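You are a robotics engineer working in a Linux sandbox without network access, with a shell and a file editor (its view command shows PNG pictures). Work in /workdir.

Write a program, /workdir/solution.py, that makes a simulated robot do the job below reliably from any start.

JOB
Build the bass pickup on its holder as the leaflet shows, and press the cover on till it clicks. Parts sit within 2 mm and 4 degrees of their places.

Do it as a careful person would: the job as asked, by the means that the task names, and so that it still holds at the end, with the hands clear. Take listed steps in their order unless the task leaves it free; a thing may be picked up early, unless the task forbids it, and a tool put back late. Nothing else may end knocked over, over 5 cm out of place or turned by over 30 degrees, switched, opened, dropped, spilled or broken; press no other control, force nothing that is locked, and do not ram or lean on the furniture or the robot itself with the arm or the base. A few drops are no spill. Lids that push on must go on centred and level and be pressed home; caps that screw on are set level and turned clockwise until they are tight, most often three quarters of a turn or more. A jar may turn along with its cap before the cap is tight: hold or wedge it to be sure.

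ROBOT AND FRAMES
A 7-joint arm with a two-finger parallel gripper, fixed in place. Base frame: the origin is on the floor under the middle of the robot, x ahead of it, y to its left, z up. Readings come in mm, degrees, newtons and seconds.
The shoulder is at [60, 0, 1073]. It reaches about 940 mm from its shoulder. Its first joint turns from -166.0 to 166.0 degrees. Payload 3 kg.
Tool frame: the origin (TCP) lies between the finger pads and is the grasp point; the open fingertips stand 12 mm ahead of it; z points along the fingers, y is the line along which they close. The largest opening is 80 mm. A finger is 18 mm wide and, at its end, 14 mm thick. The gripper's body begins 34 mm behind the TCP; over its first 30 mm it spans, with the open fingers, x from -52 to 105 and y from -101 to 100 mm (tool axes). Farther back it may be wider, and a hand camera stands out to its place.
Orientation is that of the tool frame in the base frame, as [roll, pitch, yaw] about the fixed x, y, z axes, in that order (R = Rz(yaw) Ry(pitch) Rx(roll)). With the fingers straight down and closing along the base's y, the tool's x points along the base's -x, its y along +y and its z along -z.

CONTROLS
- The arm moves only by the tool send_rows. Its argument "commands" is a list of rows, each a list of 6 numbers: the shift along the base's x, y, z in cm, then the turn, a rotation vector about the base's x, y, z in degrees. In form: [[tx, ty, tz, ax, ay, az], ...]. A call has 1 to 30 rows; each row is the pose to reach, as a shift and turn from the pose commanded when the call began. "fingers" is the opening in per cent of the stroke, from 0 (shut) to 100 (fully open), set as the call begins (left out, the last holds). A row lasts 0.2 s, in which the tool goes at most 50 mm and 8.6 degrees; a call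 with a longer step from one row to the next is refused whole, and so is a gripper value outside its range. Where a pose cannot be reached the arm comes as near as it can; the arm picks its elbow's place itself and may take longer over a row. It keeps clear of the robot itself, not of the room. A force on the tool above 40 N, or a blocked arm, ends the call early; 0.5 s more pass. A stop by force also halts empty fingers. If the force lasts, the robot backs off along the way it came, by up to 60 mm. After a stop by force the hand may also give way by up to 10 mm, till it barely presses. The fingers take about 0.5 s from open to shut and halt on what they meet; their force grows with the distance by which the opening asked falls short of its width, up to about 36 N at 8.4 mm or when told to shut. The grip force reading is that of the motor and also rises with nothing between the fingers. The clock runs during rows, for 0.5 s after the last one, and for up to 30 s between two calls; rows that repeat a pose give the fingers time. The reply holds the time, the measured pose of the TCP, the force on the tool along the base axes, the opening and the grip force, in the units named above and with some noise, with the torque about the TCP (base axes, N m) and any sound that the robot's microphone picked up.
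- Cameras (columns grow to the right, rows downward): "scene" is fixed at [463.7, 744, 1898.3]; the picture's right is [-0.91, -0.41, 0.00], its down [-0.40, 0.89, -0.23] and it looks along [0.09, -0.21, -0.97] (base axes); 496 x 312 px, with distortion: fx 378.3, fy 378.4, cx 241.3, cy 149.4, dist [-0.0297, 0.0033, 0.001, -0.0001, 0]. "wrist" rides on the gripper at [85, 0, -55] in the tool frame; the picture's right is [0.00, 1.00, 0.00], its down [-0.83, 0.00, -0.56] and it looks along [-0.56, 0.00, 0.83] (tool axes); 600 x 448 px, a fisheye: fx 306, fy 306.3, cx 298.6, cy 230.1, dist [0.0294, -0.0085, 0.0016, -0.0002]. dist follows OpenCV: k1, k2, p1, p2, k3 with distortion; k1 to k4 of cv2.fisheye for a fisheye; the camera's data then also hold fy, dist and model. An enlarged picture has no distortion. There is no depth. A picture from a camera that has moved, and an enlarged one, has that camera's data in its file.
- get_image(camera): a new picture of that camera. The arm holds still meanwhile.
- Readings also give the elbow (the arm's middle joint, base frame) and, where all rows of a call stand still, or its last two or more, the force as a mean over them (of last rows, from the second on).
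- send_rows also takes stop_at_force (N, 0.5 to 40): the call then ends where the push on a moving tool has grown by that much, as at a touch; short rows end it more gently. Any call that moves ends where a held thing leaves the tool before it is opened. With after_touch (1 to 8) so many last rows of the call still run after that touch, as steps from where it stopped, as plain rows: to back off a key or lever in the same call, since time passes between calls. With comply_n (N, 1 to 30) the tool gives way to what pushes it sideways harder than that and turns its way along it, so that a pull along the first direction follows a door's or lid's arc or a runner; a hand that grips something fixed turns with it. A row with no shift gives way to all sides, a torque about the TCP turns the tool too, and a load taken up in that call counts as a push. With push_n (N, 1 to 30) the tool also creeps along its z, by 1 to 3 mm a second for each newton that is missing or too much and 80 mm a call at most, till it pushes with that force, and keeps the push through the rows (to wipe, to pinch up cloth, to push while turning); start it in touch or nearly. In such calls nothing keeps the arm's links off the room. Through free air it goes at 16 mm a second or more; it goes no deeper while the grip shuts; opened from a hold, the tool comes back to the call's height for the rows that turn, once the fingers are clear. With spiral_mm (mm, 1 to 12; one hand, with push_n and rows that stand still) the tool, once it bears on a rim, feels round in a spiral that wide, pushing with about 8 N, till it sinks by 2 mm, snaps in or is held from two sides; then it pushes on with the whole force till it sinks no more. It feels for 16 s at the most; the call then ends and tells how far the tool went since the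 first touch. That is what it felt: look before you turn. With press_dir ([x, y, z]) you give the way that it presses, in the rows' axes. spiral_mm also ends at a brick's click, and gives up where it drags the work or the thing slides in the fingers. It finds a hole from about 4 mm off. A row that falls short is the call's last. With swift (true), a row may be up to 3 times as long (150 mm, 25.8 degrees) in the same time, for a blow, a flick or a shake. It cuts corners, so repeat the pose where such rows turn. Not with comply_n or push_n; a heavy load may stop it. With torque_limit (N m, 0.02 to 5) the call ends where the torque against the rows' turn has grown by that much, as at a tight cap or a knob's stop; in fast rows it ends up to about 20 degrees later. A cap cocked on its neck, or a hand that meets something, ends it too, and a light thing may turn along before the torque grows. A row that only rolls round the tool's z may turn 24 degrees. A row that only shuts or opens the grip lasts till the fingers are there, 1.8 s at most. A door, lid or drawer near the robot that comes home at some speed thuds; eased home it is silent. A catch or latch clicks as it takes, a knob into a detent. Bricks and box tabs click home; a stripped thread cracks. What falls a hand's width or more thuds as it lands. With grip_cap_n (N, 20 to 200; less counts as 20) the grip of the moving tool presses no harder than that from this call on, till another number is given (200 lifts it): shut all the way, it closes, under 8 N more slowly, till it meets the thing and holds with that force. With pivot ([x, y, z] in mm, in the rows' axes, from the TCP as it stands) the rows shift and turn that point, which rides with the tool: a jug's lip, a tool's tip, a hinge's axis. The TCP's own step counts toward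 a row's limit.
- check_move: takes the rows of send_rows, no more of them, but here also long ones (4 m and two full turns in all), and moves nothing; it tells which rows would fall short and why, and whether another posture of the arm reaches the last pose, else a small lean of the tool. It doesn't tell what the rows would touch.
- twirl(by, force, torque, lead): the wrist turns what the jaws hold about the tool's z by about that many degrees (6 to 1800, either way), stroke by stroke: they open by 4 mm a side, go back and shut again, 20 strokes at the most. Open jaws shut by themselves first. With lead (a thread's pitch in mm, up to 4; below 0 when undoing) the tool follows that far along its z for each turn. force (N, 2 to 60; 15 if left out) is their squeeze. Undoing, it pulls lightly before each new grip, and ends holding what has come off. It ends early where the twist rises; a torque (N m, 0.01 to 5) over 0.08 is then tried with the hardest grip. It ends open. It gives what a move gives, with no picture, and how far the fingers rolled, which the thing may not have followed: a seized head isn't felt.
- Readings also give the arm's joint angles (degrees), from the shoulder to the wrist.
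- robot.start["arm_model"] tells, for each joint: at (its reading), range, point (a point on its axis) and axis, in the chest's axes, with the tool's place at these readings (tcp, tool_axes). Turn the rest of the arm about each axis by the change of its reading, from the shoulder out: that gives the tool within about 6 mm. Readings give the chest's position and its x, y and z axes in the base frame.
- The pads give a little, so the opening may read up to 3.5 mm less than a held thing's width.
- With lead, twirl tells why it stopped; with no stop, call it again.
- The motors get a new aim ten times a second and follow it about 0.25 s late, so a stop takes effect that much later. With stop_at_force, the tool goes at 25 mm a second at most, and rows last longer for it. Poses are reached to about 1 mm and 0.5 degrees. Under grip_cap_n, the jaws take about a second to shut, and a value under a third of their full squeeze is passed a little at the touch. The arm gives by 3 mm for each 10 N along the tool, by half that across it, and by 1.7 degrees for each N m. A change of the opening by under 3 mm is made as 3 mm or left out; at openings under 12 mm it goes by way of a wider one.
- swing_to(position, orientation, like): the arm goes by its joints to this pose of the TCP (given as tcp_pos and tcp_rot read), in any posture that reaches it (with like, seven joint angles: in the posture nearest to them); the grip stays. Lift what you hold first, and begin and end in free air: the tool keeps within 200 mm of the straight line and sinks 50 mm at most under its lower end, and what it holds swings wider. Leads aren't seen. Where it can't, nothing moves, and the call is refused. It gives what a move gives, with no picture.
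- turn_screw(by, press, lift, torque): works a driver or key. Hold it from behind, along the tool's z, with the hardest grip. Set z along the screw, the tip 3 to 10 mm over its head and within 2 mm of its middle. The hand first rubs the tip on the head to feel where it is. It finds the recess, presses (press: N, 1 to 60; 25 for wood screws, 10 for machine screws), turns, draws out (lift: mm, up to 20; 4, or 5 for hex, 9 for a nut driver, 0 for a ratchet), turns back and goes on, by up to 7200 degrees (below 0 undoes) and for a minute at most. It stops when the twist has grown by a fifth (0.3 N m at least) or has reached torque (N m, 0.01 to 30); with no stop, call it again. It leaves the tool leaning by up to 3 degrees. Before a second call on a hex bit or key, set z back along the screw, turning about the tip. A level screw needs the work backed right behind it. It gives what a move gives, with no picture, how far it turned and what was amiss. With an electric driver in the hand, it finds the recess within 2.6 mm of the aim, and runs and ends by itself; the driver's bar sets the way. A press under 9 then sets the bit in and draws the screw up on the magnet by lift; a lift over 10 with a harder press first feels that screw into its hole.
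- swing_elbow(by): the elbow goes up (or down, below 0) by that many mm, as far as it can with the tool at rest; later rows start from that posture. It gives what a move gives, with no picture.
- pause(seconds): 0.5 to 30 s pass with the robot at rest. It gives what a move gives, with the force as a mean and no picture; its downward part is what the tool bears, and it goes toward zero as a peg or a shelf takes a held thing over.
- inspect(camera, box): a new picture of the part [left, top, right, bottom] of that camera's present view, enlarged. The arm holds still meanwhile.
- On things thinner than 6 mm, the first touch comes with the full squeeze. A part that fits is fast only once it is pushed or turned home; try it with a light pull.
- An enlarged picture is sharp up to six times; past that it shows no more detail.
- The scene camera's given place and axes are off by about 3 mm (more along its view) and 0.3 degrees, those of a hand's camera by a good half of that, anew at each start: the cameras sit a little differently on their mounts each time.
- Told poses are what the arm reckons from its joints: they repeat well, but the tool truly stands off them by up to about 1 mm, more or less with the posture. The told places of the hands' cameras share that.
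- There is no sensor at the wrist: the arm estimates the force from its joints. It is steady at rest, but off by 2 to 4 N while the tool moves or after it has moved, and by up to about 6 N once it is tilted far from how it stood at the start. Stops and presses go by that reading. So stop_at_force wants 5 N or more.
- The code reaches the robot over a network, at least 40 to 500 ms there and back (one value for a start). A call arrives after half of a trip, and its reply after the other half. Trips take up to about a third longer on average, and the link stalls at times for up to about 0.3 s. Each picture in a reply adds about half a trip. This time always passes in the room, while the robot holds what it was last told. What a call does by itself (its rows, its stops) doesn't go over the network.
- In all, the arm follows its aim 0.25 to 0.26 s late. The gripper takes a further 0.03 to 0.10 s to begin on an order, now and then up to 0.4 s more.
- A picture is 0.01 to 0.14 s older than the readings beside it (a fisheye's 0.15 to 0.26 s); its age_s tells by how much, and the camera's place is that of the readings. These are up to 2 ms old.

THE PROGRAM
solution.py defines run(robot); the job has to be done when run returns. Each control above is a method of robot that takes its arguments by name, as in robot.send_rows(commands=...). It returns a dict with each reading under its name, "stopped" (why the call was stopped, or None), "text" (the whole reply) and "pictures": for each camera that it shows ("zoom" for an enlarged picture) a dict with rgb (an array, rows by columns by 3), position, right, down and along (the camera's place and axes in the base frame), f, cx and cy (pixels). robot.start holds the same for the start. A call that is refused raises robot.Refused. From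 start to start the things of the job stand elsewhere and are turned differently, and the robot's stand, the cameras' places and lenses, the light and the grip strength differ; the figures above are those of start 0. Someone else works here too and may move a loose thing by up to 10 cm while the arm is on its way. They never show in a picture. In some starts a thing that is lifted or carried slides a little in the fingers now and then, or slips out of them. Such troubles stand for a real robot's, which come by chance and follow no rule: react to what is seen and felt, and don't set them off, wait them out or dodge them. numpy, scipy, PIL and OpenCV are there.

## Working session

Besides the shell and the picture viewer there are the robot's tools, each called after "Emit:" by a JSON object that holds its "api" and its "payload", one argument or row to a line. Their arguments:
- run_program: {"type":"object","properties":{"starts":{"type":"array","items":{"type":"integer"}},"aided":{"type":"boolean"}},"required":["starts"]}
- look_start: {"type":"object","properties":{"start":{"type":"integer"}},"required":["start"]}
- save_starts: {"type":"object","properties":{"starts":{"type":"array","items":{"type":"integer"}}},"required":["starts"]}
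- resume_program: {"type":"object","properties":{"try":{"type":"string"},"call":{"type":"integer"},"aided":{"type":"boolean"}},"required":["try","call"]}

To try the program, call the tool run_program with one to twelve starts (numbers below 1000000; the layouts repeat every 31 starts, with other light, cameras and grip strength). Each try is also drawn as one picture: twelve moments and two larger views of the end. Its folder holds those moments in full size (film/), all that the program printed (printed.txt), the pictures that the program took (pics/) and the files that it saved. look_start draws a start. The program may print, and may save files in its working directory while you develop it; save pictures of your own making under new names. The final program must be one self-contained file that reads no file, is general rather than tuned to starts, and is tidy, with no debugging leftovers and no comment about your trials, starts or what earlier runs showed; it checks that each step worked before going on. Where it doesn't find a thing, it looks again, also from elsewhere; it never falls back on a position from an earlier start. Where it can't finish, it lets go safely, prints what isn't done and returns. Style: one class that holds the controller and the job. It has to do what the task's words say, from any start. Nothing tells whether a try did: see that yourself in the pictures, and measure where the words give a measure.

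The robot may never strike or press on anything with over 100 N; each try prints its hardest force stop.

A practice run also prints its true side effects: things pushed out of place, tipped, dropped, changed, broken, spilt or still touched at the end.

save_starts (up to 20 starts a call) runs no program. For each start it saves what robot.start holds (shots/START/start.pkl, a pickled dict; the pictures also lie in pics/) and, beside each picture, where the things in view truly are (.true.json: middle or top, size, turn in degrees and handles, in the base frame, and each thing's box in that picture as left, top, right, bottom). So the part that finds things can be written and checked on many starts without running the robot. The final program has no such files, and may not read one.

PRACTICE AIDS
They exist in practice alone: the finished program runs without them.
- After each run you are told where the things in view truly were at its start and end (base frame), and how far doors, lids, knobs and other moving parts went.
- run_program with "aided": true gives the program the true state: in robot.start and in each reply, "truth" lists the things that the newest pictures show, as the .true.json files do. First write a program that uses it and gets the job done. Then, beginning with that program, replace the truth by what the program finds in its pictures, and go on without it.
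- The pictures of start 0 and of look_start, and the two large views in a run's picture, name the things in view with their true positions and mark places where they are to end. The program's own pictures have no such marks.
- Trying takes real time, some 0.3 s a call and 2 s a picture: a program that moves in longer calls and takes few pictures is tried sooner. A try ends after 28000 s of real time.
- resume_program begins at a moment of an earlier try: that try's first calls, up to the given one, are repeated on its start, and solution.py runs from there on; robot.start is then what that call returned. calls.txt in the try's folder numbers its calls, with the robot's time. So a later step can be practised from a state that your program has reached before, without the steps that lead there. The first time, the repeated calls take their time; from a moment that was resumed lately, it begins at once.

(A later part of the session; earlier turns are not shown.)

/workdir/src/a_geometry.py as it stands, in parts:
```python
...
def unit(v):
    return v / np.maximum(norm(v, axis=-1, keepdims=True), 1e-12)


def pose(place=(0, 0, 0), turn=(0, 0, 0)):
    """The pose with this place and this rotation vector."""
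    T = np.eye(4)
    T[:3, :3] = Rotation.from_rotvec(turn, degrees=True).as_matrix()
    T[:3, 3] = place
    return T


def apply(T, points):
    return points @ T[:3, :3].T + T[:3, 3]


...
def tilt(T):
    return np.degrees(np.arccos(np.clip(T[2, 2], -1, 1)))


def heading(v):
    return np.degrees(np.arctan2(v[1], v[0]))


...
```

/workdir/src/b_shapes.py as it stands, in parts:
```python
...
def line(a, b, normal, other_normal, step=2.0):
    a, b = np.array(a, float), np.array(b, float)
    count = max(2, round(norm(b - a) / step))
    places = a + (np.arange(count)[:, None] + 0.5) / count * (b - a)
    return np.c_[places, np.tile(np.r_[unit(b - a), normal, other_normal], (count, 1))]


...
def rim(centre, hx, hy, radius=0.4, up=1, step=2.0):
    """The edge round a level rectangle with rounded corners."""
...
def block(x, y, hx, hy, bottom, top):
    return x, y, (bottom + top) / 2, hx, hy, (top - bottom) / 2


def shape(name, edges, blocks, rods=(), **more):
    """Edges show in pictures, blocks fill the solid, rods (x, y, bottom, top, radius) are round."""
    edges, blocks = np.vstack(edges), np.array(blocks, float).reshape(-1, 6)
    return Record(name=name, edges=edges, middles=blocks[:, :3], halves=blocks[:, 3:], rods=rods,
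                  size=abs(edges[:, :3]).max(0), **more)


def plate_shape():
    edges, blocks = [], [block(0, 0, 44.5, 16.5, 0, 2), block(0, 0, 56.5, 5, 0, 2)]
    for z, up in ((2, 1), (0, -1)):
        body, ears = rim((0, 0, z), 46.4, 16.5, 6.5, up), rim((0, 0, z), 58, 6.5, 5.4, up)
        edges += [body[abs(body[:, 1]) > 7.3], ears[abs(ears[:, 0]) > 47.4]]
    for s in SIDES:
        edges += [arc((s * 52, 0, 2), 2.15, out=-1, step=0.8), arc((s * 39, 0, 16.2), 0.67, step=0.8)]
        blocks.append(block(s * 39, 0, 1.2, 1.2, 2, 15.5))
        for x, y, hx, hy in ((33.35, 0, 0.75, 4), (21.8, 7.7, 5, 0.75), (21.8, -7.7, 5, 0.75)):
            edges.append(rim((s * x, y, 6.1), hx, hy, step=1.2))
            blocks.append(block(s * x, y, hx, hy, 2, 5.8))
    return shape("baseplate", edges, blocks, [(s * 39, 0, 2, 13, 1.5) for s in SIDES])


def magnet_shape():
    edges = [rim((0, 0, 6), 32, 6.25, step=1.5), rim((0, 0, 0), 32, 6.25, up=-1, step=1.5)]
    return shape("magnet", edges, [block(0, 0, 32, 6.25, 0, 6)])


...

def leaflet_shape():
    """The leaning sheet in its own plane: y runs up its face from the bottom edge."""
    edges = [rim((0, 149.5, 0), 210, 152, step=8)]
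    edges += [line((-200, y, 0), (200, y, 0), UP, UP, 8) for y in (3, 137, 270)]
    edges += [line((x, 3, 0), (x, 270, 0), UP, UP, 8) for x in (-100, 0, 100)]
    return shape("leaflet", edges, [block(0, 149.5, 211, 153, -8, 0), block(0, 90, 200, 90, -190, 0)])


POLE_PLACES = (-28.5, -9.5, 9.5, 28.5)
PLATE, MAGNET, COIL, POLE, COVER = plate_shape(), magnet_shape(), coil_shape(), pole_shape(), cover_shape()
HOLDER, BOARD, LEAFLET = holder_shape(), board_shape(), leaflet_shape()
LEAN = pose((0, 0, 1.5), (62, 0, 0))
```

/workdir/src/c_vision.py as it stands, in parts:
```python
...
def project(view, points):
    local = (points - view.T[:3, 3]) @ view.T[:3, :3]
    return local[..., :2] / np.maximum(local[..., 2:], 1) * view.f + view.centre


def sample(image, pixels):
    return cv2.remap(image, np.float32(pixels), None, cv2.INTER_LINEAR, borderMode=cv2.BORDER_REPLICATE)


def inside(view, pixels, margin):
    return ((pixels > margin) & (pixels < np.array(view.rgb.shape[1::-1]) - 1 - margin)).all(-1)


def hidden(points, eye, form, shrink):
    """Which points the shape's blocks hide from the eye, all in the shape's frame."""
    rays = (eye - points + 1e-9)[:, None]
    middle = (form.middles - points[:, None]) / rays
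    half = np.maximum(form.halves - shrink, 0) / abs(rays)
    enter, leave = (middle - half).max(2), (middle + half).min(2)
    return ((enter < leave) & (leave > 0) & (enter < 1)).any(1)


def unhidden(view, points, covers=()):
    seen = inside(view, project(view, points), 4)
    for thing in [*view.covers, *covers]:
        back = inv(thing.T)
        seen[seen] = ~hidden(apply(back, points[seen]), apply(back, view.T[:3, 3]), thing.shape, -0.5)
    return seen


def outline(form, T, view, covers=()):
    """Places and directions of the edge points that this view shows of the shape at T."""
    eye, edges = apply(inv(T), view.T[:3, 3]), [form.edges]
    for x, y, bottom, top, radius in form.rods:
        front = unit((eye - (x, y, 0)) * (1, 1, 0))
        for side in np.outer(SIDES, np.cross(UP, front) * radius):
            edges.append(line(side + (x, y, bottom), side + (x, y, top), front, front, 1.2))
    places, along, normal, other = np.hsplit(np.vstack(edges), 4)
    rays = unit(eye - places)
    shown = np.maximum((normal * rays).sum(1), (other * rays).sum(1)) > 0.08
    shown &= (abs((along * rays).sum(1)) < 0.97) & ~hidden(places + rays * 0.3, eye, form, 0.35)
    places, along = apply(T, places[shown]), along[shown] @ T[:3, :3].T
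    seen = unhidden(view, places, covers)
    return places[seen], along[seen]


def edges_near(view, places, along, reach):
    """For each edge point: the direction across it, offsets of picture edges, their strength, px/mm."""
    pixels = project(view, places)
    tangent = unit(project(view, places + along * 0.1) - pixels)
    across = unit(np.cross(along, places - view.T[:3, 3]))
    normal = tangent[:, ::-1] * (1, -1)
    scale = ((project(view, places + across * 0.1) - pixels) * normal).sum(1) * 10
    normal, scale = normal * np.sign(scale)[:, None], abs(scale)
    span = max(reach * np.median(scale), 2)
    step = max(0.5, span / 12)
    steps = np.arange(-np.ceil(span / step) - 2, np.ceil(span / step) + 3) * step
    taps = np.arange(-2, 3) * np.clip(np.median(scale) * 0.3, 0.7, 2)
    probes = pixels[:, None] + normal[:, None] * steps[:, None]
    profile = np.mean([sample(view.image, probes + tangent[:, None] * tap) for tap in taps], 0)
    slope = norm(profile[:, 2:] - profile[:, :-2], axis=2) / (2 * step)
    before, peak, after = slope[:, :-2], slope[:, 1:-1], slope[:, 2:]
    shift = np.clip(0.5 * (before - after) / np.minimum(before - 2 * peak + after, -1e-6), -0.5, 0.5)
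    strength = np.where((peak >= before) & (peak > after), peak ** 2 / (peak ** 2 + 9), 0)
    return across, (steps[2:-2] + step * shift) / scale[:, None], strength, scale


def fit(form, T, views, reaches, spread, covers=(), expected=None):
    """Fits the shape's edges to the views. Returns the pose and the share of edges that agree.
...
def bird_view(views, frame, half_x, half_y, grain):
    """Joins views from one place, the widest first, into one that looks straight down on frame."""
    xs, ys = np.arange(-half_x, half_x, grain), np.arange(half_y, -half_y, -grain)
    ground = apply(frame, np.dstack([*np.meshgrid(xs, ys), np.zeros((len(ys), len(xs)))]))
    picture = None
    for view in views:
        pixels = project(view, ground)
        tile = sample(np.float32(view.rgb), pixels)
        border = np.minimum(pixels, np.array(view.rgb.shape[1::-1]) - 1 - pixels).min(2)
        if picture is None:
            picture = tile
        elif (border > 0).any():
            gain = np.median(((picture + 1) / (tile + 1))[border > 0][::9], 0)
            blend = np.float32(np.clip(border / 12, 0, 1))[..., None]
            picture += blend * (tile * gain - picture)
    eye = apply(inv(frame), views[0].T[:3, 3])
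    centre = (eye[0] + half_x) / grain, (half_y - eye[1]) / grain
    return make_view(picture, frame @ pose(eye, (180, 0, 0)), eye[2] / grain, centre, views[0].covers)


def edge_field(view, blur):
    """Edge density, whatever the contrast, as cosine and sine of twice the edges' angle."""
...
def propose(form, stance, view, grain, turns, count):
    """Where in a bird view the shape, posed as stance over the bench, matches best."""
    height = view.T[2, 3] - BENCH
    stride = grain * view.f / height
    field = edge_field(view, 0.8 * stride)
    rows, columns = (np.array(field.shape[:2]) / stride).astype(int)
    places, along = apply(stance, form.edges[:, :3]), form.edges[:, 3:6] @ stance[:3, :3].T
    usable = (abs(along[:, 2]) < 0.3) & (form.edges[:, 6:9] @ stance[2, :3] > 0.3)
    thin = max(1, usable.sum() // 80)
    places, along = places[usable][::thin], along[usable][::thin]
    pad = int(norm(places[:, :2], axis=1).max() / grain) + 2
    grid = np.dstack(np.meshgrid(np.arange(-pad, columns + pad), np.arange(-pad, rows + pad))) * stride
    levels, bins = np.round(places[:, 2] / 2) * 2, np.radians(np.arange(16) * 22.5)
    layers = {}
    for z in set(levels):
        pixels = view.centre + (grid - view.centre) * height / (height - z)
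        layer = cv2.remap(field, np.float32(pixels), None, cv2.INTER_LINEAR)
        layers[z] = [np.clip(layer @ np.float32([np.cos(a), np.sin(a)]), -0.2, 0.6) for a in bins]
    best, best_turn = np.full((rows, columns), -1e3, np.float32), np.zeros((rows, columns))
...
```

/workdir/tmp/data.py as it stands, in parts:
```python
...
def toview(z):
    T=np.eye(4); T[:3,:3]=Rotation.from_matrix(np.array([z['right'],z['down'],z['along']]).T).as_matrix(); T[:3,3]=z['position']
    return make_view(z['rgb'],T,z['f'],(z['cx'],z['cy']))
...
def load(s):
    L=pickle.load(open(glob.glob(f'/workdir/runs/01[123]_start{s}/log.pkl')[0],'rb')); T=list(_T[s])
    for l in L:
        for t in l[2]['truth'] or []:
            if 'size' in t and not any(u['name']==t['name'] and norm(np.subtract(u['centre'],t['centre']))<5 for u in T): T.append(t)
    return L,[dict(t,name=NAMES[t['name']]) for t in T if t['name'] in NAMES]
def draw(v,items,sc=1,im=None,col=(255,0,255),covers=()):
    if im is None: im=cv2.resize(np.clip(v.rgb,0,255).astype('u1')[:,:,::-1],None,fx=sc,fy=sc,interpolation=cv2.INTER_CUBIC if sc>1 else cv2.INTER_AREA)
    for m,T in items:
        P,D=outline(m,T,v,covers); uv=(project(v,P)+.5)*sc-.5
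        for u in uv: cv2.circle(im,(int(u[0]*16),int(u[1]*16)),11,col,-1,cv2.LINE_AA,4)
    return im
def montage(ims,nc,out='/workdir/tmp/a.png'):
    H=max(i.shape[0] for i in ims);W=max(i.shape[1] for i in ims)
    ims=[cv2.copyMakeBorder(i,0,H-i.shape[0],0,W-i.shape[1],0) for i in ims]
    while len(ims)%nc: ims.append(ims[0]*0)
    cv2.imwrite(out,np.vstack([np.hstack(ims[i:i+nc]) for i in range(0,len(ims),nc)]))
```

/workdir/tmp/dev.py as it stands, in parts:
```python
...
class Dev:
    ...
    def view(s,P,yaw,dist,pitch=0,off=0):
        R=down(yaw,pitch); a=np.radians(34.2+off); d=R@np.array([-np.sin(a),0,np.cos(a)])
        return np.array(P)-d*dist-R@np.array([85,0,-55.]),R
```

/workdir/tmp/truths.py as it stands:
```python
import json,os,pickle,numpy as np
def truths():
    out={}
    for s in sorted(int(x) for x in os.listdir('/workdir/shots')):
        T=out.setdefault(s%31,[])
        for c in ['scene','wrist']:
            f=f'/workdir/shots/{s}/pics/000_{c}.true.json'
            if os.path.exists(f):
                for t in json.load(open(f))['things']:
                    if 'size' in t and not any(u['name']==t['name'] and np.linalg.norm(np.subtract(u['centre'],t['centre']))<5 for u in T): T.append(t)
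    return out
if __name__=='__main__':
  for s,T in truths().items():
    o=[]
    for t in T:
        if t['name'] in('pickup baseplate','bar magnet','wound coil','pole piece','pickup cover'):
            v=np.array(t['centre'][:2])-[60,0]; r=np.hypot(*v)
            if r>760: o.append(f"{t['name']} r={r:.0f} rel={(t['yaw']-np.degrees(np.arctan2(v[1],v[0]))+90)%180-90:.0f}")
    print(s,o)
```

View /workdir/tmp/a.png

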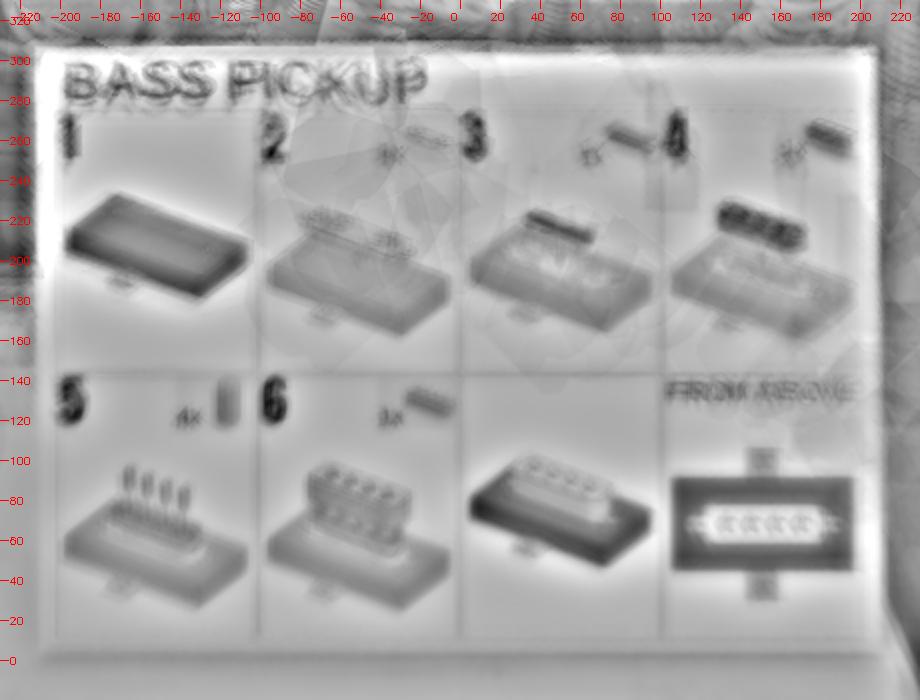

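```bash
cd /workdir/src; python - <<'E'
s=open('b_shapes.py').read()
a=s.index('def leaflet_shape'); b=s.index('POLE_PLACES = ')
s=s[:a]+'''def leaflet_shape():
    """A leaning sheet in its own plane, y up its face: border, grid and the darkest drawings."""
    edges = [rim((0, 155, 0), 210, 152, step=12), rim((151, 68.5, 0), 45, 23.5, step=6)]
    edges += [line((-202, y, 0), (202, y, 0), UP, UP, 16) for y in (143, 276)]
    edges += [line((x, 10, 0), (x, 276, 0), UP, UP, 16) for x in (-101, 0, 101)]
    for middle in ((-151.5, 208, 0), (50.5, 74, 0)):
        corners = np.add(middle, [(-45, 2, 0), (-21, 26, 0), (45, -1, 0), (21, -26, 0)])
        edges += [line(a, b, UP, UP, 6) for a, b in zip(corners, np.roll(corners, 1, 0))]
    return shape("leaflet", edges, [block(0, 155, 211, 153, -8, 0), block(0, 100, 200, 100, -170, 0)])


'''+s[b:]
s=s.replace("LEAN = pose((0, 0, 1.5), (62, 0, 0))","LEAN = pose(turn=(60, 0, 0))")
open('b_shapes.py','w').write(s)
s=open('c_vision.py').read()
s+='''def match(form, poses, view, blur):
    """How well the edges of a flat shape match the view at each of many poses."""
    field, scores = edge_field(view, blur), []
    for some in np.array_split(np.float32(poses), len(poses) // 2000 + 1):
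        turned = some[:, :3, :3].transpose(0, 2, 1)
        places = form.edges[:, :3] @ turned + some[:, None, :3, 3]
        pixels = project(view, places)
        x, y = unit(project(view, places + form.edges[:, 3:6] @ turned) - pixels).transpose(2, 0, 1)
        c, s = sample(field, pixels).transpose(2, 0, 1)
        agreement = np.clip(c * (x * x - y * y) + s * 2 * x * y, -0.2, 0.6)
        scores.append((agreement * inside(view, pixels, 2)).mean(1))
    return np.concatenate(scores)


'''
open('c_vision.py','w').write(s)
E
cd ../tmp; cat > t_fix.py <<'E'
from data import *
out={}
for s in range(31):
    L,T=load(s); v=toview(L[0][1]); t=time.time()
    b=bird_view([v],pose((*v.T[:2,3],BENCH)),450,450,1.4); o=f'{s} '; out[s]={}
    for form,grain,turns in ((HOLDER,2.5,range(0,180,3)),(BOARD,2.5,range(0,360,3))):
        c=propose(form,pose(),b,grain,turns,1); out[s][form.name]=fit(form,c[0][0],[v],(6,4,3,2),(8,8,.5,.1,.1,3))[0]
    H=out[s]['holder']; sc=toview(pickle.load(open(f'/workdir/shots/{s}/start.pkl','rb'))['pictures']['scene'])
    shifts=np.array([pose((x,y,0))@LEAN for x in range(-168,169,8) for y in range(100,240,5)])
    poses=np.concatenate([H@pose(turn=UP*(a+k))@shifts for a in (0,180) for k in range(-10,11,2)])
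    m1=match(LEAFLET,poses,v,3); m2=match(LEAFLET,poses,sc,2)
    tr=[x for x in T if x['name']=='leaflet']
    for m in (m1,m2,m1+m2):
        k=m.argmax(); far=norm(poses[:,:3,3]-poses[k,:3,3],axis=1)>40; P=poses[k]
        P,f=fit(LEAFLET,P,[v],(8,6,4,3),(8,8,.5,.1,.1,2))
        o+=f'| {m[k]:.2f}/{m[far].max():.2f} {f:.2f} '
        if tr: o+=str((inv(pose([*tr[0]['centre'][:2],900],UP*tr[0]['yaw'])@pose((0,-98.5,0)))@P)[:2,3].round().astype(int))+f" {(heading(P[:3,0])-tr[0]['yaw']+180)%360-180:.0f} "
    out[s]['leaflet']=P
    print(o,round(time.time()-t,1),flush=True)
pickle.dump(out,open('/workdir/tmp/fix.pkl','wb'))
E
python t_fix.py
```

```text
0 | 0.34/0.23 0.42 [ 0 -2] 0 | 0.39/0.26 0.36 [-8 -1] 0 | 0.71/0.46 0.42 [ 0 -2] 0  3.5
1 | 0.32/0.23 0.46 [-1  1] -0 | 0.48/0.26 0.31 [-2 -1] -1 | 0.79/0.46 0.31 [-2 -1] -1  3.4
2 | 0.35/0.24 0.43 [5 6] -0 | 0.35/0.22 0.37 [5 3] 1 | 0.68/0.41 0.43 [5 6] -0  3.4
3 | 0.32/0.22 0.36 [0 0] 0 | 0.33/0.25 0.45 [3 1] 0 | 0.60/0.39 0.45 [3 1] 0  3.5
4 | 0.42/0.30 0.39 [-3 -3] -0 | 0.49/0.28 0.34 [-2 -5] 0 | 0.90/0.55 0.34 [-2 -5] 0  3.6
5 | 0.40/0.23 0.43 [2 0] -0 | 0.49/0.26 0.43 [2 0] -0 | 0.88/0.48 0.43 [2 0] -0  3.6
6 | 0.37/0.28 0.38 [-4  3] -0 | 0.47/0.27 0.46 [1 3] -0 | 0.83/0.52 0.38 [-4  3] -0  3.5
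7 | 0.36/0.24 0.46 [-2  2] -0 | 0.40/0.23 0.42 [0 2] -0 | 0.74/0.44 0.46 [-2  2] -0  3.5
8 | 0.30/0.24 0.42 [-1 -2] -0 | 0.39/0.27 0.42 [-1 -2] -0 | 0.69/0.45 0.42 [-1 -2] -0  3.5
9 | 0.35/0.23 0.41 [-3  0] -0 | 0.44/0.26 0.41 [-3  0] -0 | 0.79/0.48 0.41 [-3  0] -0  3.7
10 | 0.43/0.27 0.42 [1 1] -0 | 0.41/0.23 0.42 [1 1] -0 | 0.84/0.47 0.42 [1 1] -0  3.7
11 | 0.40/0.33 0.42 [0 1] -0 | 0.46/0.28 0.31 [-9  1] 0 | 0.82/0.55 0.42 [0 1] -0  3.6
12 | 0.30/0.22 0.37 [-1 -2] 0 | 0.39/0.23 0.42 [ 2 -2] 0 | 0.62/0.39 0.37 [-1 -2] 0  3.6
13 | 0.38/0.26 0.44 | 0.38/0.25 0.34 | 0.72/0.44 0.44  3.6
14 | 0.33/0.22 0.42 [1 2] -0 | 0.41/0.25 0.34 [-7  2] -0 | 0.74/0.45 0.42 [1 2] -0  3.6
15 | 0.43/0.26 0.49 [-2 -1] -0 | 0.48/0.26 0.25 [-1  3] 1 | 0.88/0.51 0.49 [-2 -1] -0  3.5
16 | 0.34/0.24 0.46 [ 0 -1] 0 | 0.42/0.25 0.46 [ 0 -1] 0 | 0.76/0.46 0.46 [ 0 -1] 0  3.4
17 | 0.33/0.21 0.45 [-5  0] 0 | 0.42/0.26 0.46 [-2  0] 0 | 0.73/0.45 0.46 [-2  0] 0  3.4
18 | 0.32/0.22 0.44 [-5 -4] 0 | 0.34/0.20 0.44 [-5 -4] 0 | 0.67/0.40 0.44 [-5 -4] 0  3.3
19 | 0.28/0.21 0.42 [-2 -1] 0 | 0.42/0.25 0.41 [-2 -1] 0 | 0.66/0.44 0.41 [-2 -1] 0  3.3
20 | 0.49/0.34 0.39 [-1  0] -0 | 0.49/0.28 0.38 [-1  0] -0 | 0.97/0.61 0.39 [-1  0] -0  3.4
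21 | 0.33/0.23 0.40 [-2  1] -0 | 0.34/0.21 0.40 [-2  1] -0 | 0.67/0.44 0.40 [-2  1] -0  3.4
22 | 0.35/0.23 0.45 [-3  2] -0 | 0.41/0.25 0.37 [ 0 -1] 1 | 0.69/0.43 0.39 [0 2] 0  3.4
23 | 0.36/0.24 0.46 [1 3] -0 | 0.39/0.23 0.45 [-1  1] 0 | 0.72/0.43 0.48 [2 0] 0  3.5
24 | 0.32/0.20 0.49 [-3  0] -0 | 0.37/0.24 0.30 [ 3 -1] -0 | 0.65/0.44 0.30 [ 3 -1] -0  3.5
25 | 0.43/0.32 0.34 [ 5 -1] -1 | 0.46/0.29 0.43 [ 0 -2] 0 | 0.88/0.54 0.40 [ 0 -2] -0  3.4
26 | 0.35/0.21 0.37 [ 3 -3] 0 | 0.42/0.25 0.32 [-6 -3] -0 | 0.73/0.42 0.37 [ 3 -3] 0  3.3
27 | 0.29/0.23 0.38 [-4 -2] 0 | 0.31/0.19 0.43 [-1  1] 0 | 0.58/0.40 0.43 [-1  1] 0  3.4
28 | 0.35/0.25 0.44 [ 0 -1] 0 | 0.44/0.25 0.44 [ 3 -2] 0 | 0.74/0.45 0.44 [ 0 -1] 0  3.4
29 | 0.37/0.30 0.43 [-3  1] -0 | 0.49/0.49 0.10 [  -5 -299] -178 | 0.83/0.56 0.43 [-3  1] -0  3.4
30 | 0.35/0.24 0.44 [-1  4] -0 | 0.42/0.25 0.37 [1 1] 0 | 0.75/0.46 0.37 [1 1] 0  3.3
```

```bash
cd /workdir/src; python - <<'E'
s=open('c_vision.py').read()
a=s.index('def outline'); b=s.index('def edges_near')
s=s[:a]+'''def edges_facing(form, T, eye):
    """Places and directions of the edge points that the shape at T shows to the eye."""
    eye, edges = apply(inv(T), eye), [form.edges]
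    for x, y, bottom, top, radius in form.rods:
        front = unit((eye - (x, y, 0)) * (1, 1, 0))
        for side in np.outer(SIDES, np.cross(UP, front) * radius):
            edges.append(line(side + (x, y, bottom), side + (x, y, top), front, front, 1.2))
    places, along, normal, other = np.hsplit(np.vstack(edges), 4)
    rays = unit(eye - places)
    shown = np.maximum((normal * rays).sum(1), (other * rays).sum(1)) > 0.08
    shown &= (abs((along * rays).sum(1)) < 0.97) & ~hidden(places + rays * 0.3, eye, form, 0.35)
    return apply(T, places[shown]), along[shown] @ T[:3, :3].T


def outline(form, T, view, covers=()):
    places, along = edges_facing(form, T, view.T[:3, 3])
    seen = unhidden(view, places, covers)
    return places[seen], along[seen]


'''+s[b:]
s=s.replace('''    places, along = apply(stance, form.edges[:, :3]), form.edges[:, 3:6] @ stance[:3, :3].T
    usable = (abs(along[:, 2]) < 0.3) & (form.edges[:, 6:9] @ stance[2, :3] > 0.3)
    thin = max(1, usable.sum() // 80)
    places, along = places[usable][::thin], along[usable][::thin]
''','''    places, along = edges_facing(form, stance, UP * 1e4)
    places, along = (a[::max(1, len(a) // 80)] for a in (places, along))
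''')
open('c_vision.py','w').write(s)
s=open('b_shapes.py').read()
s=s.replace('''    return shape("magnet",''','''    edges += [line((32 * s, 6.25 * t, 0), (32 * s, 6.25 * t, 6), AHEAD * s, LEFT * t, 1.5)
              for s, t in product(SIDES, SIDES)]
    return shape("magnet",''')
open('b_shapes.py','w').write(s)
E
cd ../tmp; cat > t_parts.py <<'E'
from data import *
from multiprocessing import Pool
cv2.setNumThreads(1)
F=pickle.load(open('fix.pkl','rb'))
def bird(s):
    L,T=load(s); V=[toview(l[1]) for l in L if l[0] in('base','tile')]
    if not V: return None,None,T
    b=bird_view(V,F[s]['holder']@pose(turn=UP*180*((inv(F[s]['holder'])@F[s]['leaflet'])[1,3]<0))@pose((-30,0,0)),330,180,.5)
    return b,V,T
def one(s):
    b,V,T=bird(s); t=time.time(); R=[]
    if b is None: return s,R,T,0
    for form,stance,grain,turns,n in ((PLATE,pose(UP*10),1.5,range(0,180,4),4),(MAGNET,pose(UP*8),1.2,range(0,180,5),6),(MAGNET,pose((0,3,8),(90,0,0)),1.2,range(0,180,5),4),(COIL,pose(),1.2,range(0,180,4),3),(COVER,pose(),1.2,range(0,180,4),3),(POLE,pose(),.7,[0],24),(POLE,pose((-9.5,0,4.76),(0,90,0)),1,range(0,180,12),10)):
        for k,(P,sc) in enumerate(propose(form,stance,b,grain,turns,n)):
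            Q,f=fit(form,P,[b],(3,2,1.5,1),(4,4,8,8,8,4) if form is not POLE else (3,3,1,.1,.1,5))
            mid=apply(Q,UP*form.size[2]/2)
            ok=[x for x in T if x['name']==form.name and norm(mid[:2]-x['centre'][:2])<7]
            R.append(dict(name=form.name,side=tilt(stance)>45,k=k,sc=sc,f=f,T=Q,P=P,ok=ok[0] if ok else None))
    return s,R,T,time.time()-t
if __name__=='__main__':
    res=Pool(2).map(one,range(31)); pickle.dump(res,open('cand.pkl','wb'))
    for s,R,T,t in res:
        o=f'{s} {t:.0f}s'
        for name,side in (('baseplate',0),('magnet',0),('magnet',1),('coil',0),('cover',0),('pole piece',0),('pole piece',1)):
            r=[x for x in R if x['name']==name and x['side']==side]
            if not r: continue
            g=[x for x in r if x['ok']]; bad=[x for x in r if not x['ok']]
            o+=f" |{name[:3]} "+' '.join(f"{x['sc']*100:.0f},{x['f']*100:.0f}" for x in g[:4 if name=='pole piece' and not side else 1])+(f" x{max(x['sc'] for x in bad)*100:.0f},{max(x['f'] for x in bad)*100:.0f}" if bad else '')
        print(o)
E
time python t_parts.py
```

```text
0 3s |bas 43,44 x30,22 |mag 54,88 x52,53 |mag  x56,44 |coi 55,60 x37,38 |cov 55,54 x40,39 |pol 60,61 59,62 59,90 53,62 x59,45 |pol 45,26 x41,38
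1 3s |bas 53,54 x30,21 |mag 53,68 x51,53 |mag  x55,34 |coi 55,55 x36,34 |cov 56,46 x38,33 |pol 60,59 60,66 59,43 57,47 x55,38 |pol 35,34 x40,44
2 3s |bas 50,55 x26,30 |mag 56,58 x51,56 |mag  x55,44 |coi 47,54 x31,34 |cov 55,52 x37,37 |pol 59,75 59,64 58,36 58,46 x56,39 |pol  x41,33
3 3s |bas 47,34 x31,21 |mag 57,76 x51,75 |mag  x56,49 |coi 52,58 x35,36 |cov 58,44 x45,32 |pol 60,74 60,79 60,55 59,68 x59,39 |pol  x43,43
4 3s |bas 36,30 x29,18 |mag 56,60 x51,49 |mag  x55,47 |coi 53,55 x34,32 |cov 57,49 x43,31 |pol 60,69 60,35 59,81 55,43 x57,40 |pol  x41,43
5 3s |bas 45,41 x31,19 |mag 54,79 x52,45 |mag  x55,48 |coi 56,57 x36,36 |cov 55,53 x40,35 |pol 60,77 59,54 59,56 58,70 x59,39 |pol  x40,46
6 3s |bas 44,55 x32,26 |mag 59,84 x49,77 |mag  x55,52 |coi 53,57 x37,38 |cov 54,50 x42,32 |pol 58,66 58,79 57,49 x58,38 |pol 38,35 x39,31
7 3s |bas 53,57 x33,26 |mag 56,69 x51,65 |mag  x55,48 |coi 32,40 x26,30 |cov 60,49 x38,35 |pol 59,81 58,49 58,57 57,61 x58,43 |pol  x40,35
8 3s |bas 48,23 x28,20 |mag 54,45 x55,52 |mag  x56,47 |coi 51,58 x37,39 |cov 58,53 x39,36 |pol 60,28 54,33 52,38 x55,45 |pol  x40,32
9 3s |bas 41,48 x27,19 |mag 58,54 x52,43 |mag  x55,47 |coi 55,50 x36,20 |cov 56,42 x38,29 |pol 60,65 60,84 59,59 59,57 x57,41 |pol  x42,34
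10 3s |bas 51,46 x30,21 |mag 55,64 x52,67 |mag  x54,47 |coi 53,62 x38,41 |cov 59,45 x35,33 |pol 60,84 59,81 59,81 58,77 x57,38 |pol  x41,55
11 3s |bas 52,43 x29,20 |mag 53,58 x51,41 |mag  x55,51 |coi 54,49 x37,32 |cov 58,60 x38,41 |pol 59,62 59,73 59,50 58,71 x58,44 |pol  x41,42
12 3s |bas 45,53 x29,20 |mag 53,56 x52,54 |mag  x55,42 |coi 53,55 x35,38 |cov 58,48 x36,35 |pol 60,71 60,59 57,57 56,60 x55,42 |pol  x39,33
13 0s
14 3s |bas 50,41 x29,25 |mag 50,56 x51,37 |mag  x56,49 |coi 58,59 x35,36 |cov 55,50 x37,35 |pol 60,64 60,75 59,60 59,50 x57,40 |pol  x42,31
15 3s |bas 48,47 x30,24 |mag 56,81 x51,52 |mag  x55,49 |coi 58,58 x36,36 |cov 57,57 x41,40 |pol 60,65 60,60 59,92 58,54 x58,43 |pol  x39,47
16 3s |bas 49,52 x31,22 |mag 55,87 x52,66 |mag  x55,31 |coi 55,55 x39,34 |cov 60,52 x38,36 |pol 60,80 60,54 60,63 60,75 x58,34 |pol  x41,44
17 3s |bas 46,43 x26,19 |mag  x53,49 |mag  x54,30 |coi 55,63 x34,39 |cov 57,37 x36,26 |pol 60,53 59,76 56,53 49,52 x47,32 |pol  x40,51
18 3s |bas 41,56 x35,22 |mag 54,78 x51,74 |mag  x56,45 |coi 44,46 x36,34 |cov 57,46 x44,34 |pol 59,66 59,58 59,68 58,66 x58,44 |pol  x41,49
19 3s |bas 45,48 x32,21 |mag 57,72 x52,76 |mag  x55,51 |coi 54,55 x34,35 |cov 60,54 x39,38 |pol 60,84 59,62 59,57 58,69 x57,36 |pol  x42,32
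20 3s |bas 47,56 x30,22 |mag 54,63 x52,81 |mag  x55,54 |coi 46,46 x30,23 |cov 57,49 x39,33 |pol 60,55 60,64 59,43 x46,38 |pol  x41,35
21 3s |bas 46,56 x30,19 |mag 58,86 x51,53 |mag  x55,49 |coi 54,56 x36,34 |cov 53,51 x38,33 |pol 60,62 60,88 59,69 58,60 x58,35 |pol  x40,39
22 3s |bas 45,26 x31,23 |mag 57,69 x52,55 |mag  x56,52 |coi 51,57 x36,35 |cov 53,49 x36,34 |pol 60,47 60,65 60,75 58,71 x58,42 |pol  x39,45
23 3s |bas 47,60 x29,24 |mag 53,90 x51,58 |mag  x55,55 |coi 57,58 x35,38 |cov 56,48 x43,31 |pol 60,65 60,80 59,80 59,80 x58,43 |pol  x41,55
24 3s |bas 32,20 x29,23 |mag 56,44 x51,46 |mag  x55,48 |coi 53,61 x35,39 |cov 60,50 x38,35 |pol 60,82 60,48 59,74 57,50 x56,42 |pol  x41,45
25 3s |bas 42,47 x28,21 |mag 48,52 x52,58 |mag  x55,39 |coi 54,57 x35,38 |cov 55,45 x39,28 |pol 60,54 59,71 59,58 x56,35 |pol  x42,31
26 3s |bas 47,63 x31,25 |mag 59,76 x51,60 |mag  x55,46 |coi 55,60 x37,40 |cov 59,47 x40,36 |pol 60,48 59,91 59,79 58,47 x58,41 |pol  x42,42
27 3s |bas 49,54 x30,23 |mag 55,58 x50,76 |mag 54,73 x56,53 |coi 54,61 x36,35 |cov 52,43 x39,27 |pol 60,59 59,42 57,70 x56,39 |pol 40,41 x40,36
28 3s |bas 49,61 x27,20 |mag 47,20 x51,61 |mag 55,64 x56,50 |coi 54,44 x36,28 |cov 55,53 x39,36 |pol 60,65 60,68 58,81 56,49 x58,34 |pol  x42,44
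29 3s |bas 49,41 x29,21 |mag 52,58 x52,74 |mag  x55,55 |coi 57,56 x35,34 |cov 59,53 x36,37 |pol 59,74 59,59 59,78 57,73 x57,42 |pol  x41,51
30 3s |bas 50,60 x33,23 |mag 55,81 x51,58 |mag  x55,44 |coi 56,60 x35,41 |cov 59,54 x40,35 |pol 59,62 59,69 59,76 58,69 x57,37 |pol  x42,35
real	0m54.187s
user	1m44.935s
sys	0m2.033s
```

```bash
cd /workdir/tmp; cat > t4.py <<'E'
from t_parts import *
res={r[0]:r for r in pickle.load(open('cand.pkl','rb'))}
ims=[]
for s in map(int,sys.argv[1:]):
    b,V,T=bird(s); im=draw(b,[],.72); cv2.putText(im,str(s),(5,20),0,.7,(0,0,255),2); ims.append(im)
montage(ims,2)
E
python t4.py 17 8 25 24 4 20
```

```text
(no output)
```

View /workdir/tmp/a.png

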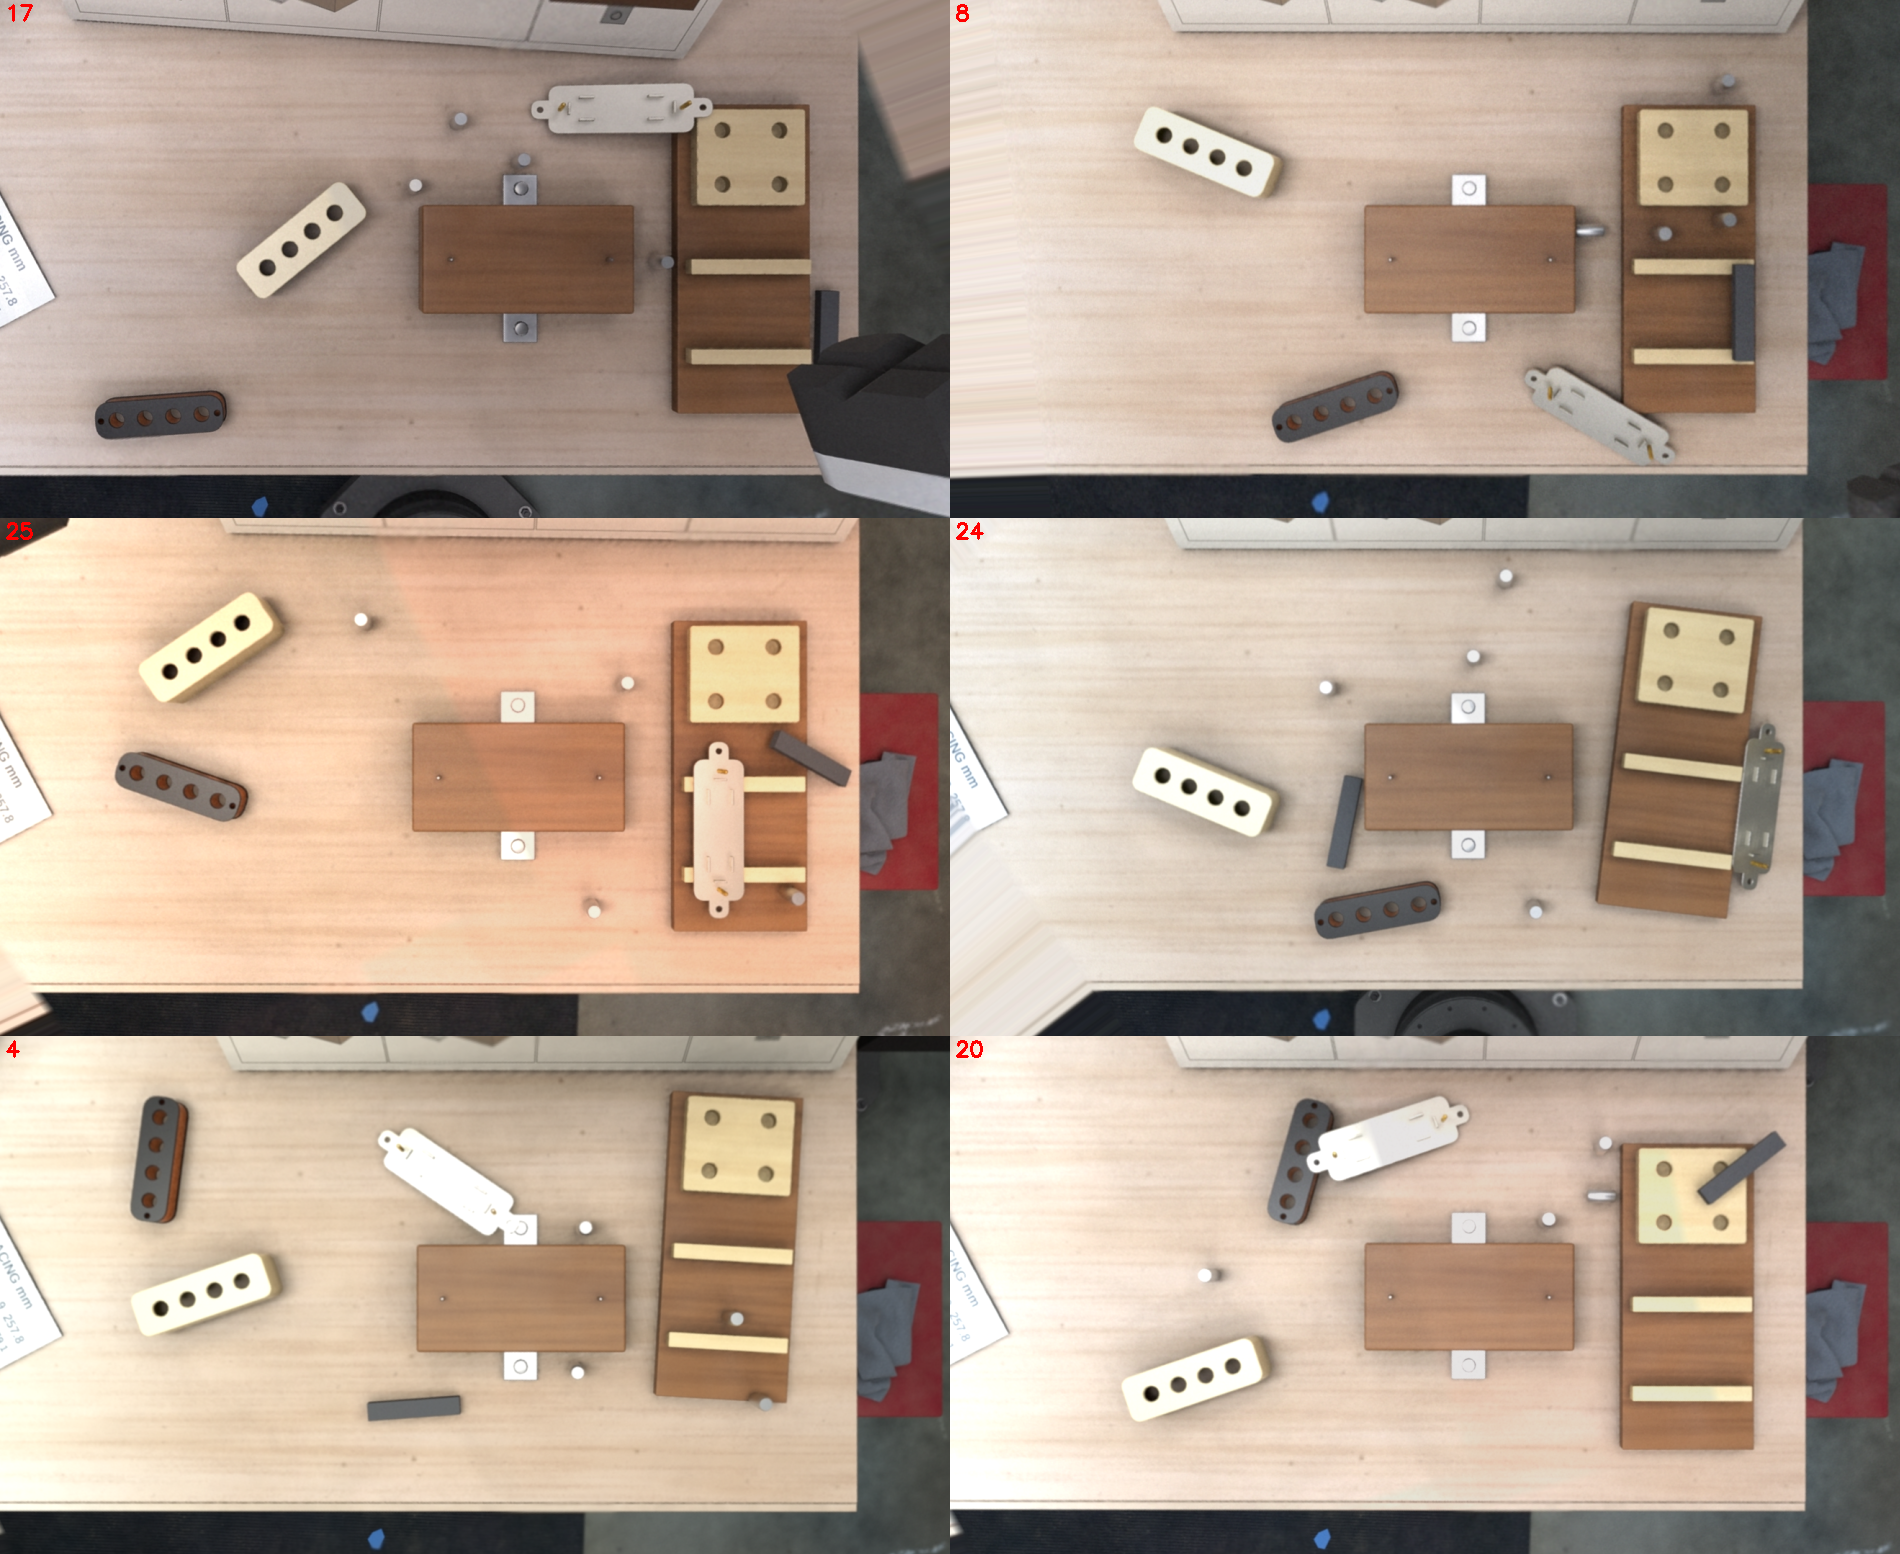

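```bash
cd /workdir/src; python - <<'E'
s=open('c_vision.py').read()
s=s.replace("gain = np.median(((picture + 1) / (tile + 1))[border > 0][::9], 0)","gain = np.median(((picture[..., 2] + 1) / (tile[..., 2] + 1))[border > 0])")
s+='''def tones(view):
    """Maps from 0 to 1 of how much greyer and how much darker than the bench each pixel is."""
    colour = np.log(cv2.GaussianBlur(np.float32(view.rgb), (0, 0), 1.2) + 8)
    bright = colour[::4, ::4][colour[::4, ::4].mean(2) > np.median(colour[::4, ::4].mean(2))]
    colour -= np.median(bright, 0)
    grey = np.clip((colour[..., 2] - colour[..., 0]) / 0.14, 0, 1)
    return grey, np.clip((-colour.mean(2) - 0.4) / 0.3, 0, 1)


def contrast(form, T, view, tone):
    """How much more of the tone lies just within the shape's outline than round it."""
    places, along = edges_facing(form, T, T[:3, 3] + UP * 1e4)
    out = unit(np.cross(UP, along))
    out *= np.sign(((places - middle(form, T)) * out).sum(1))[:, None]
    within, around = sample(tone, project(view, np.array([places - 2.5 * out, places + 6 * out])))
    return within.mean() - around.mean()


'''
s=s.replace('''    middle = (form.middles - points[:, None]) / rays
    half = np.maximum(form.halves - shrink, 0) / abs(rays)
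    enter, leave = (middle - half).max(2), (middle + half).min(2)''','''    mid = (form.middles - points[:, None]) / rays
    half = np.maximum(form.halves - shrink, 0) / abs(rays)
    enter, leave = (mid - half).max(2), (mid + half).min(2)''')
open('c_vision.py','w').write(s)
s=open('b_shapes.py').read()
s=s.replace("for middle in ((-151.5","for centre in ((-151.5").replace("np.add(middle,","np.add(centre,")
s=s.replace('''def plate_shape''','''def middle(form, T):
    return apply(T, UP * form.size[2] / 2)


def plate_shape''')
open('b_shapes.py','w').write(s)
E
cd ../tmp; cat > t_parts2.py <<'E'
from t_parts import *
def one(s):
    b,V,T=bird(s); t=time.time(); R=[]
    if b is None: return s,R,T,0
    grey,dark=tones(b); covers=[Record(shape=LEAFLET,T=F[s]['leaflet'])]
    for form,stance,grain,turns,n,tone in ((MAGNET,pose(UP*8),1.2,range(0,180,5),20,grey*dark),(MAGNET,pose((0,3,8),(90,0,0)),1.2,range(0,180,5),30,grey*dark),(POLE,pose(),.7,[0],60,grey*(1-dark)),(POLE,pose((-9.5,0,4.76),(0,90,0)),1,range(0,180,12),150,grey*(1-dark))):
        for k,(P,sc) in enumerate(propose(form,stance,b,grain,turns,n)):
            mid=middle(form,P)
            if not unhidden(b,mid[None],covers)[0]: continue
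            if form is POLE and any(norm(mid[:2]-x['centre'][:2])<(x['size'][0]/2+5) and abs((inv(pose(x['centre'],UP*x['yaw']))@np.r_[mid,1])[1])<x['size'][1]/2+5 for x in T if x['name'] in('baseplate','cover','coil','magnet')): continue
            ok=[x for x in T if x['name']==form.name and norm(mid[:2]-x['centre'][:2])<9]
            R.append(dict(name=form.name,side=tilt(stance)>45,k=k,sc=sc,f=contrast(form,P,b,tone),P=P,ok=ok[0] if ok else None,h=apply(inv(F[s]['holder']),mid)))
    return s,R,T,time.time()-t
if __name__=='__main__':
    res=Pool(2).map(one,range(31)); pickle.dump(res,open('cand.pkl','wb'))
    for s,R,T,t in res:
        o=f'{s}'
        for name,side in (('magnet',0),('magnet',1),('pole piece',0),('pole piece',1)):
            r=sorted([x for x in R if x['name']==name and x['side']==side],key=lambda x:-x['sc']-.3*x['f'])
            if not r: continue
            g=[x for x in r if x['ok']]; bad=[x for x in r if not x['ok']]
            if name=='pole piece' and side: g=[x for x in g if x['ok']['centre'][2]<907]
            o+=f" |"+' '.join(f"{x['sc']*100:.0f},{x['f']*100:.0f}" for x in g[:4 if name=='pole piece' and not side else 1])+''.join(f" x{x['sc']*100:.0f},{x['f']*100:.0f}"+(f"@{x['h'][0]:.0f},{x['h'][1]:.0f}" if name!='magnet' else '') for x in bad[:1])
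        print(o)
E
time python t_parts2.py
```

```text
0 |54,72 x41,53 | x53,0 |60,100 59,100 59,94 53,29 x59,14@0,-48 | x29,73@6,-48
1 |53,95 x43,69 | x54,-0 |60,100 60,100 59,100 57,100 x55,15@-2,-45 | x39,75@-6,-46
2 |56,99 x40,71 | x54,0 |59,100 59,100 58,100 58,98 x56,11@0,-48 | x36,75@-7,47
3 |57,78 x41,54 | x53,0 |60,98 60,98 60,97 59,99 x58,17@0,45 | x39,77@-6,46
4 |56,84 x41,61 | x53,6 |60,100 60,100 59,100 55,98 x57,16@-1,47 | x37,77@5,47
5 |54,99 x41,74 | x54,0 |59,98 58,92 60,73 59,60 x58,26@1,45 | x39,71@7,47
6 |59,100 x42,72 | x53,0 |58,100 58,100 57,100 24,74 x57,19@-1,47 |38,51 x39,76@5,48
7 |56,93 x43,68 | x53,0 |58,100 59,96 58,95 57,97 x57,18@0,46 | x37,75@7,47
8 |54,100 x41,72 | x53,0 |60,100 52,100 54,67 x55,18@0,45 |30,46 x39,75@7,46
9 |58,100 x42,72 | x53,0 |60,99 59,97 60,93 59,77 x57,25@1,45 | x39,59@7,46
10 |55,91 x44,42 | x54,0 |59,100 60,99 59,99 58,71 x57,20@0,47 | x41,76@-6,-46
11 |53,97 x42,71 | x53,0 |59,100 59,100 59,100 58,100 x58,14@-1,-47 | x37,74@6,47
12 |53,91 x52,0 | x53,0 |60,100 57,100 60,70 56,70 x54,22@0,45 | x37,66@-6,46
13
14 |50,86 x51,0 | x53,0 |59,99 60,86 60,83 59,86 x57,23@2,46 | x36,65@8,46
15 |56,98 x40,70 | x53,0 |58,100 60,61 60,60 59,57 x58,32@-0,-46 | x37,64@6,-47
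16 |55,99 x42,74 | x53,0 |60,100 60,100 60,100 60,98 x58,17@2,45 | x37,75@8,46
17 | x52,0 | x53,0 |60,100 59,91 56,96 49,100 x47,10@4,-48 | x40,81@6,46
18 |54,74 x51,0 | x53,0 |59,100 58,100 59,97 59,87 x58,29@-0,45 | x38,67@-7,46
19 |57,93 x52,0 | x53,0 |60,100 59,100 59,100 58,100 x56,18@-1,47 | x39,76@-7,47
20 |54,99 x52,-0 | x53,-0 |60,100 59,100 60,92 x44,19@0,45 |28,60 x36,76@7,46
21 |58,84 x42,61 | x54,0 |60,100 59,100 60,94 58,93 x56,24@0,46 | x38,70@7,47
22 |57,94 x40,69 | x53,0 |60,91 60,90 60,88 58,91 x58,23@0,45 | x38,72@6,46
23 |53,98 x51,0 | x53,0 |60,100 60,100 59,100 59,95 x58,26@0,46 | x41,73@6,47
24 |56,97 x42,71 | x53,0 |60,99 60,100 59,100 57,100 x56,23@0,44 | x37,76@7,45
25 |48,73 x52,0 | x53,0 |60,100 59,100 59,91 55,100 x55,18@1,45 | x39,75@-6,46
26 |59,97 x44,72 | x53,0 |60,100 59,100 59,100 58,100 x58,14@3,-47 | x32,75@9,-47
27 |55,93 x41,72 |54,95 x53,0 |60,100 59,100 57,98 26,53 x55,23@-0,46 |40,51 x39,74@6,46
28 |47,62 x51,0 |55,98 x56,-50 |60,100 60,100 58,100 56,100 x58,12@-0,-48 | x40,56@6,46
29 |52,99 x43,70 | x53,0 |59,100 59,100 59,100 57,100 x56,18@0,45 | x38,76@7,46
30 |55,85 x40,48 | x53,0 |59,100 59,100 59,100 58,100 x57,20@1,46 | x40,77@7,47
real	0m24.285s
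user	0m45.517s
sys	0m2.359s
```

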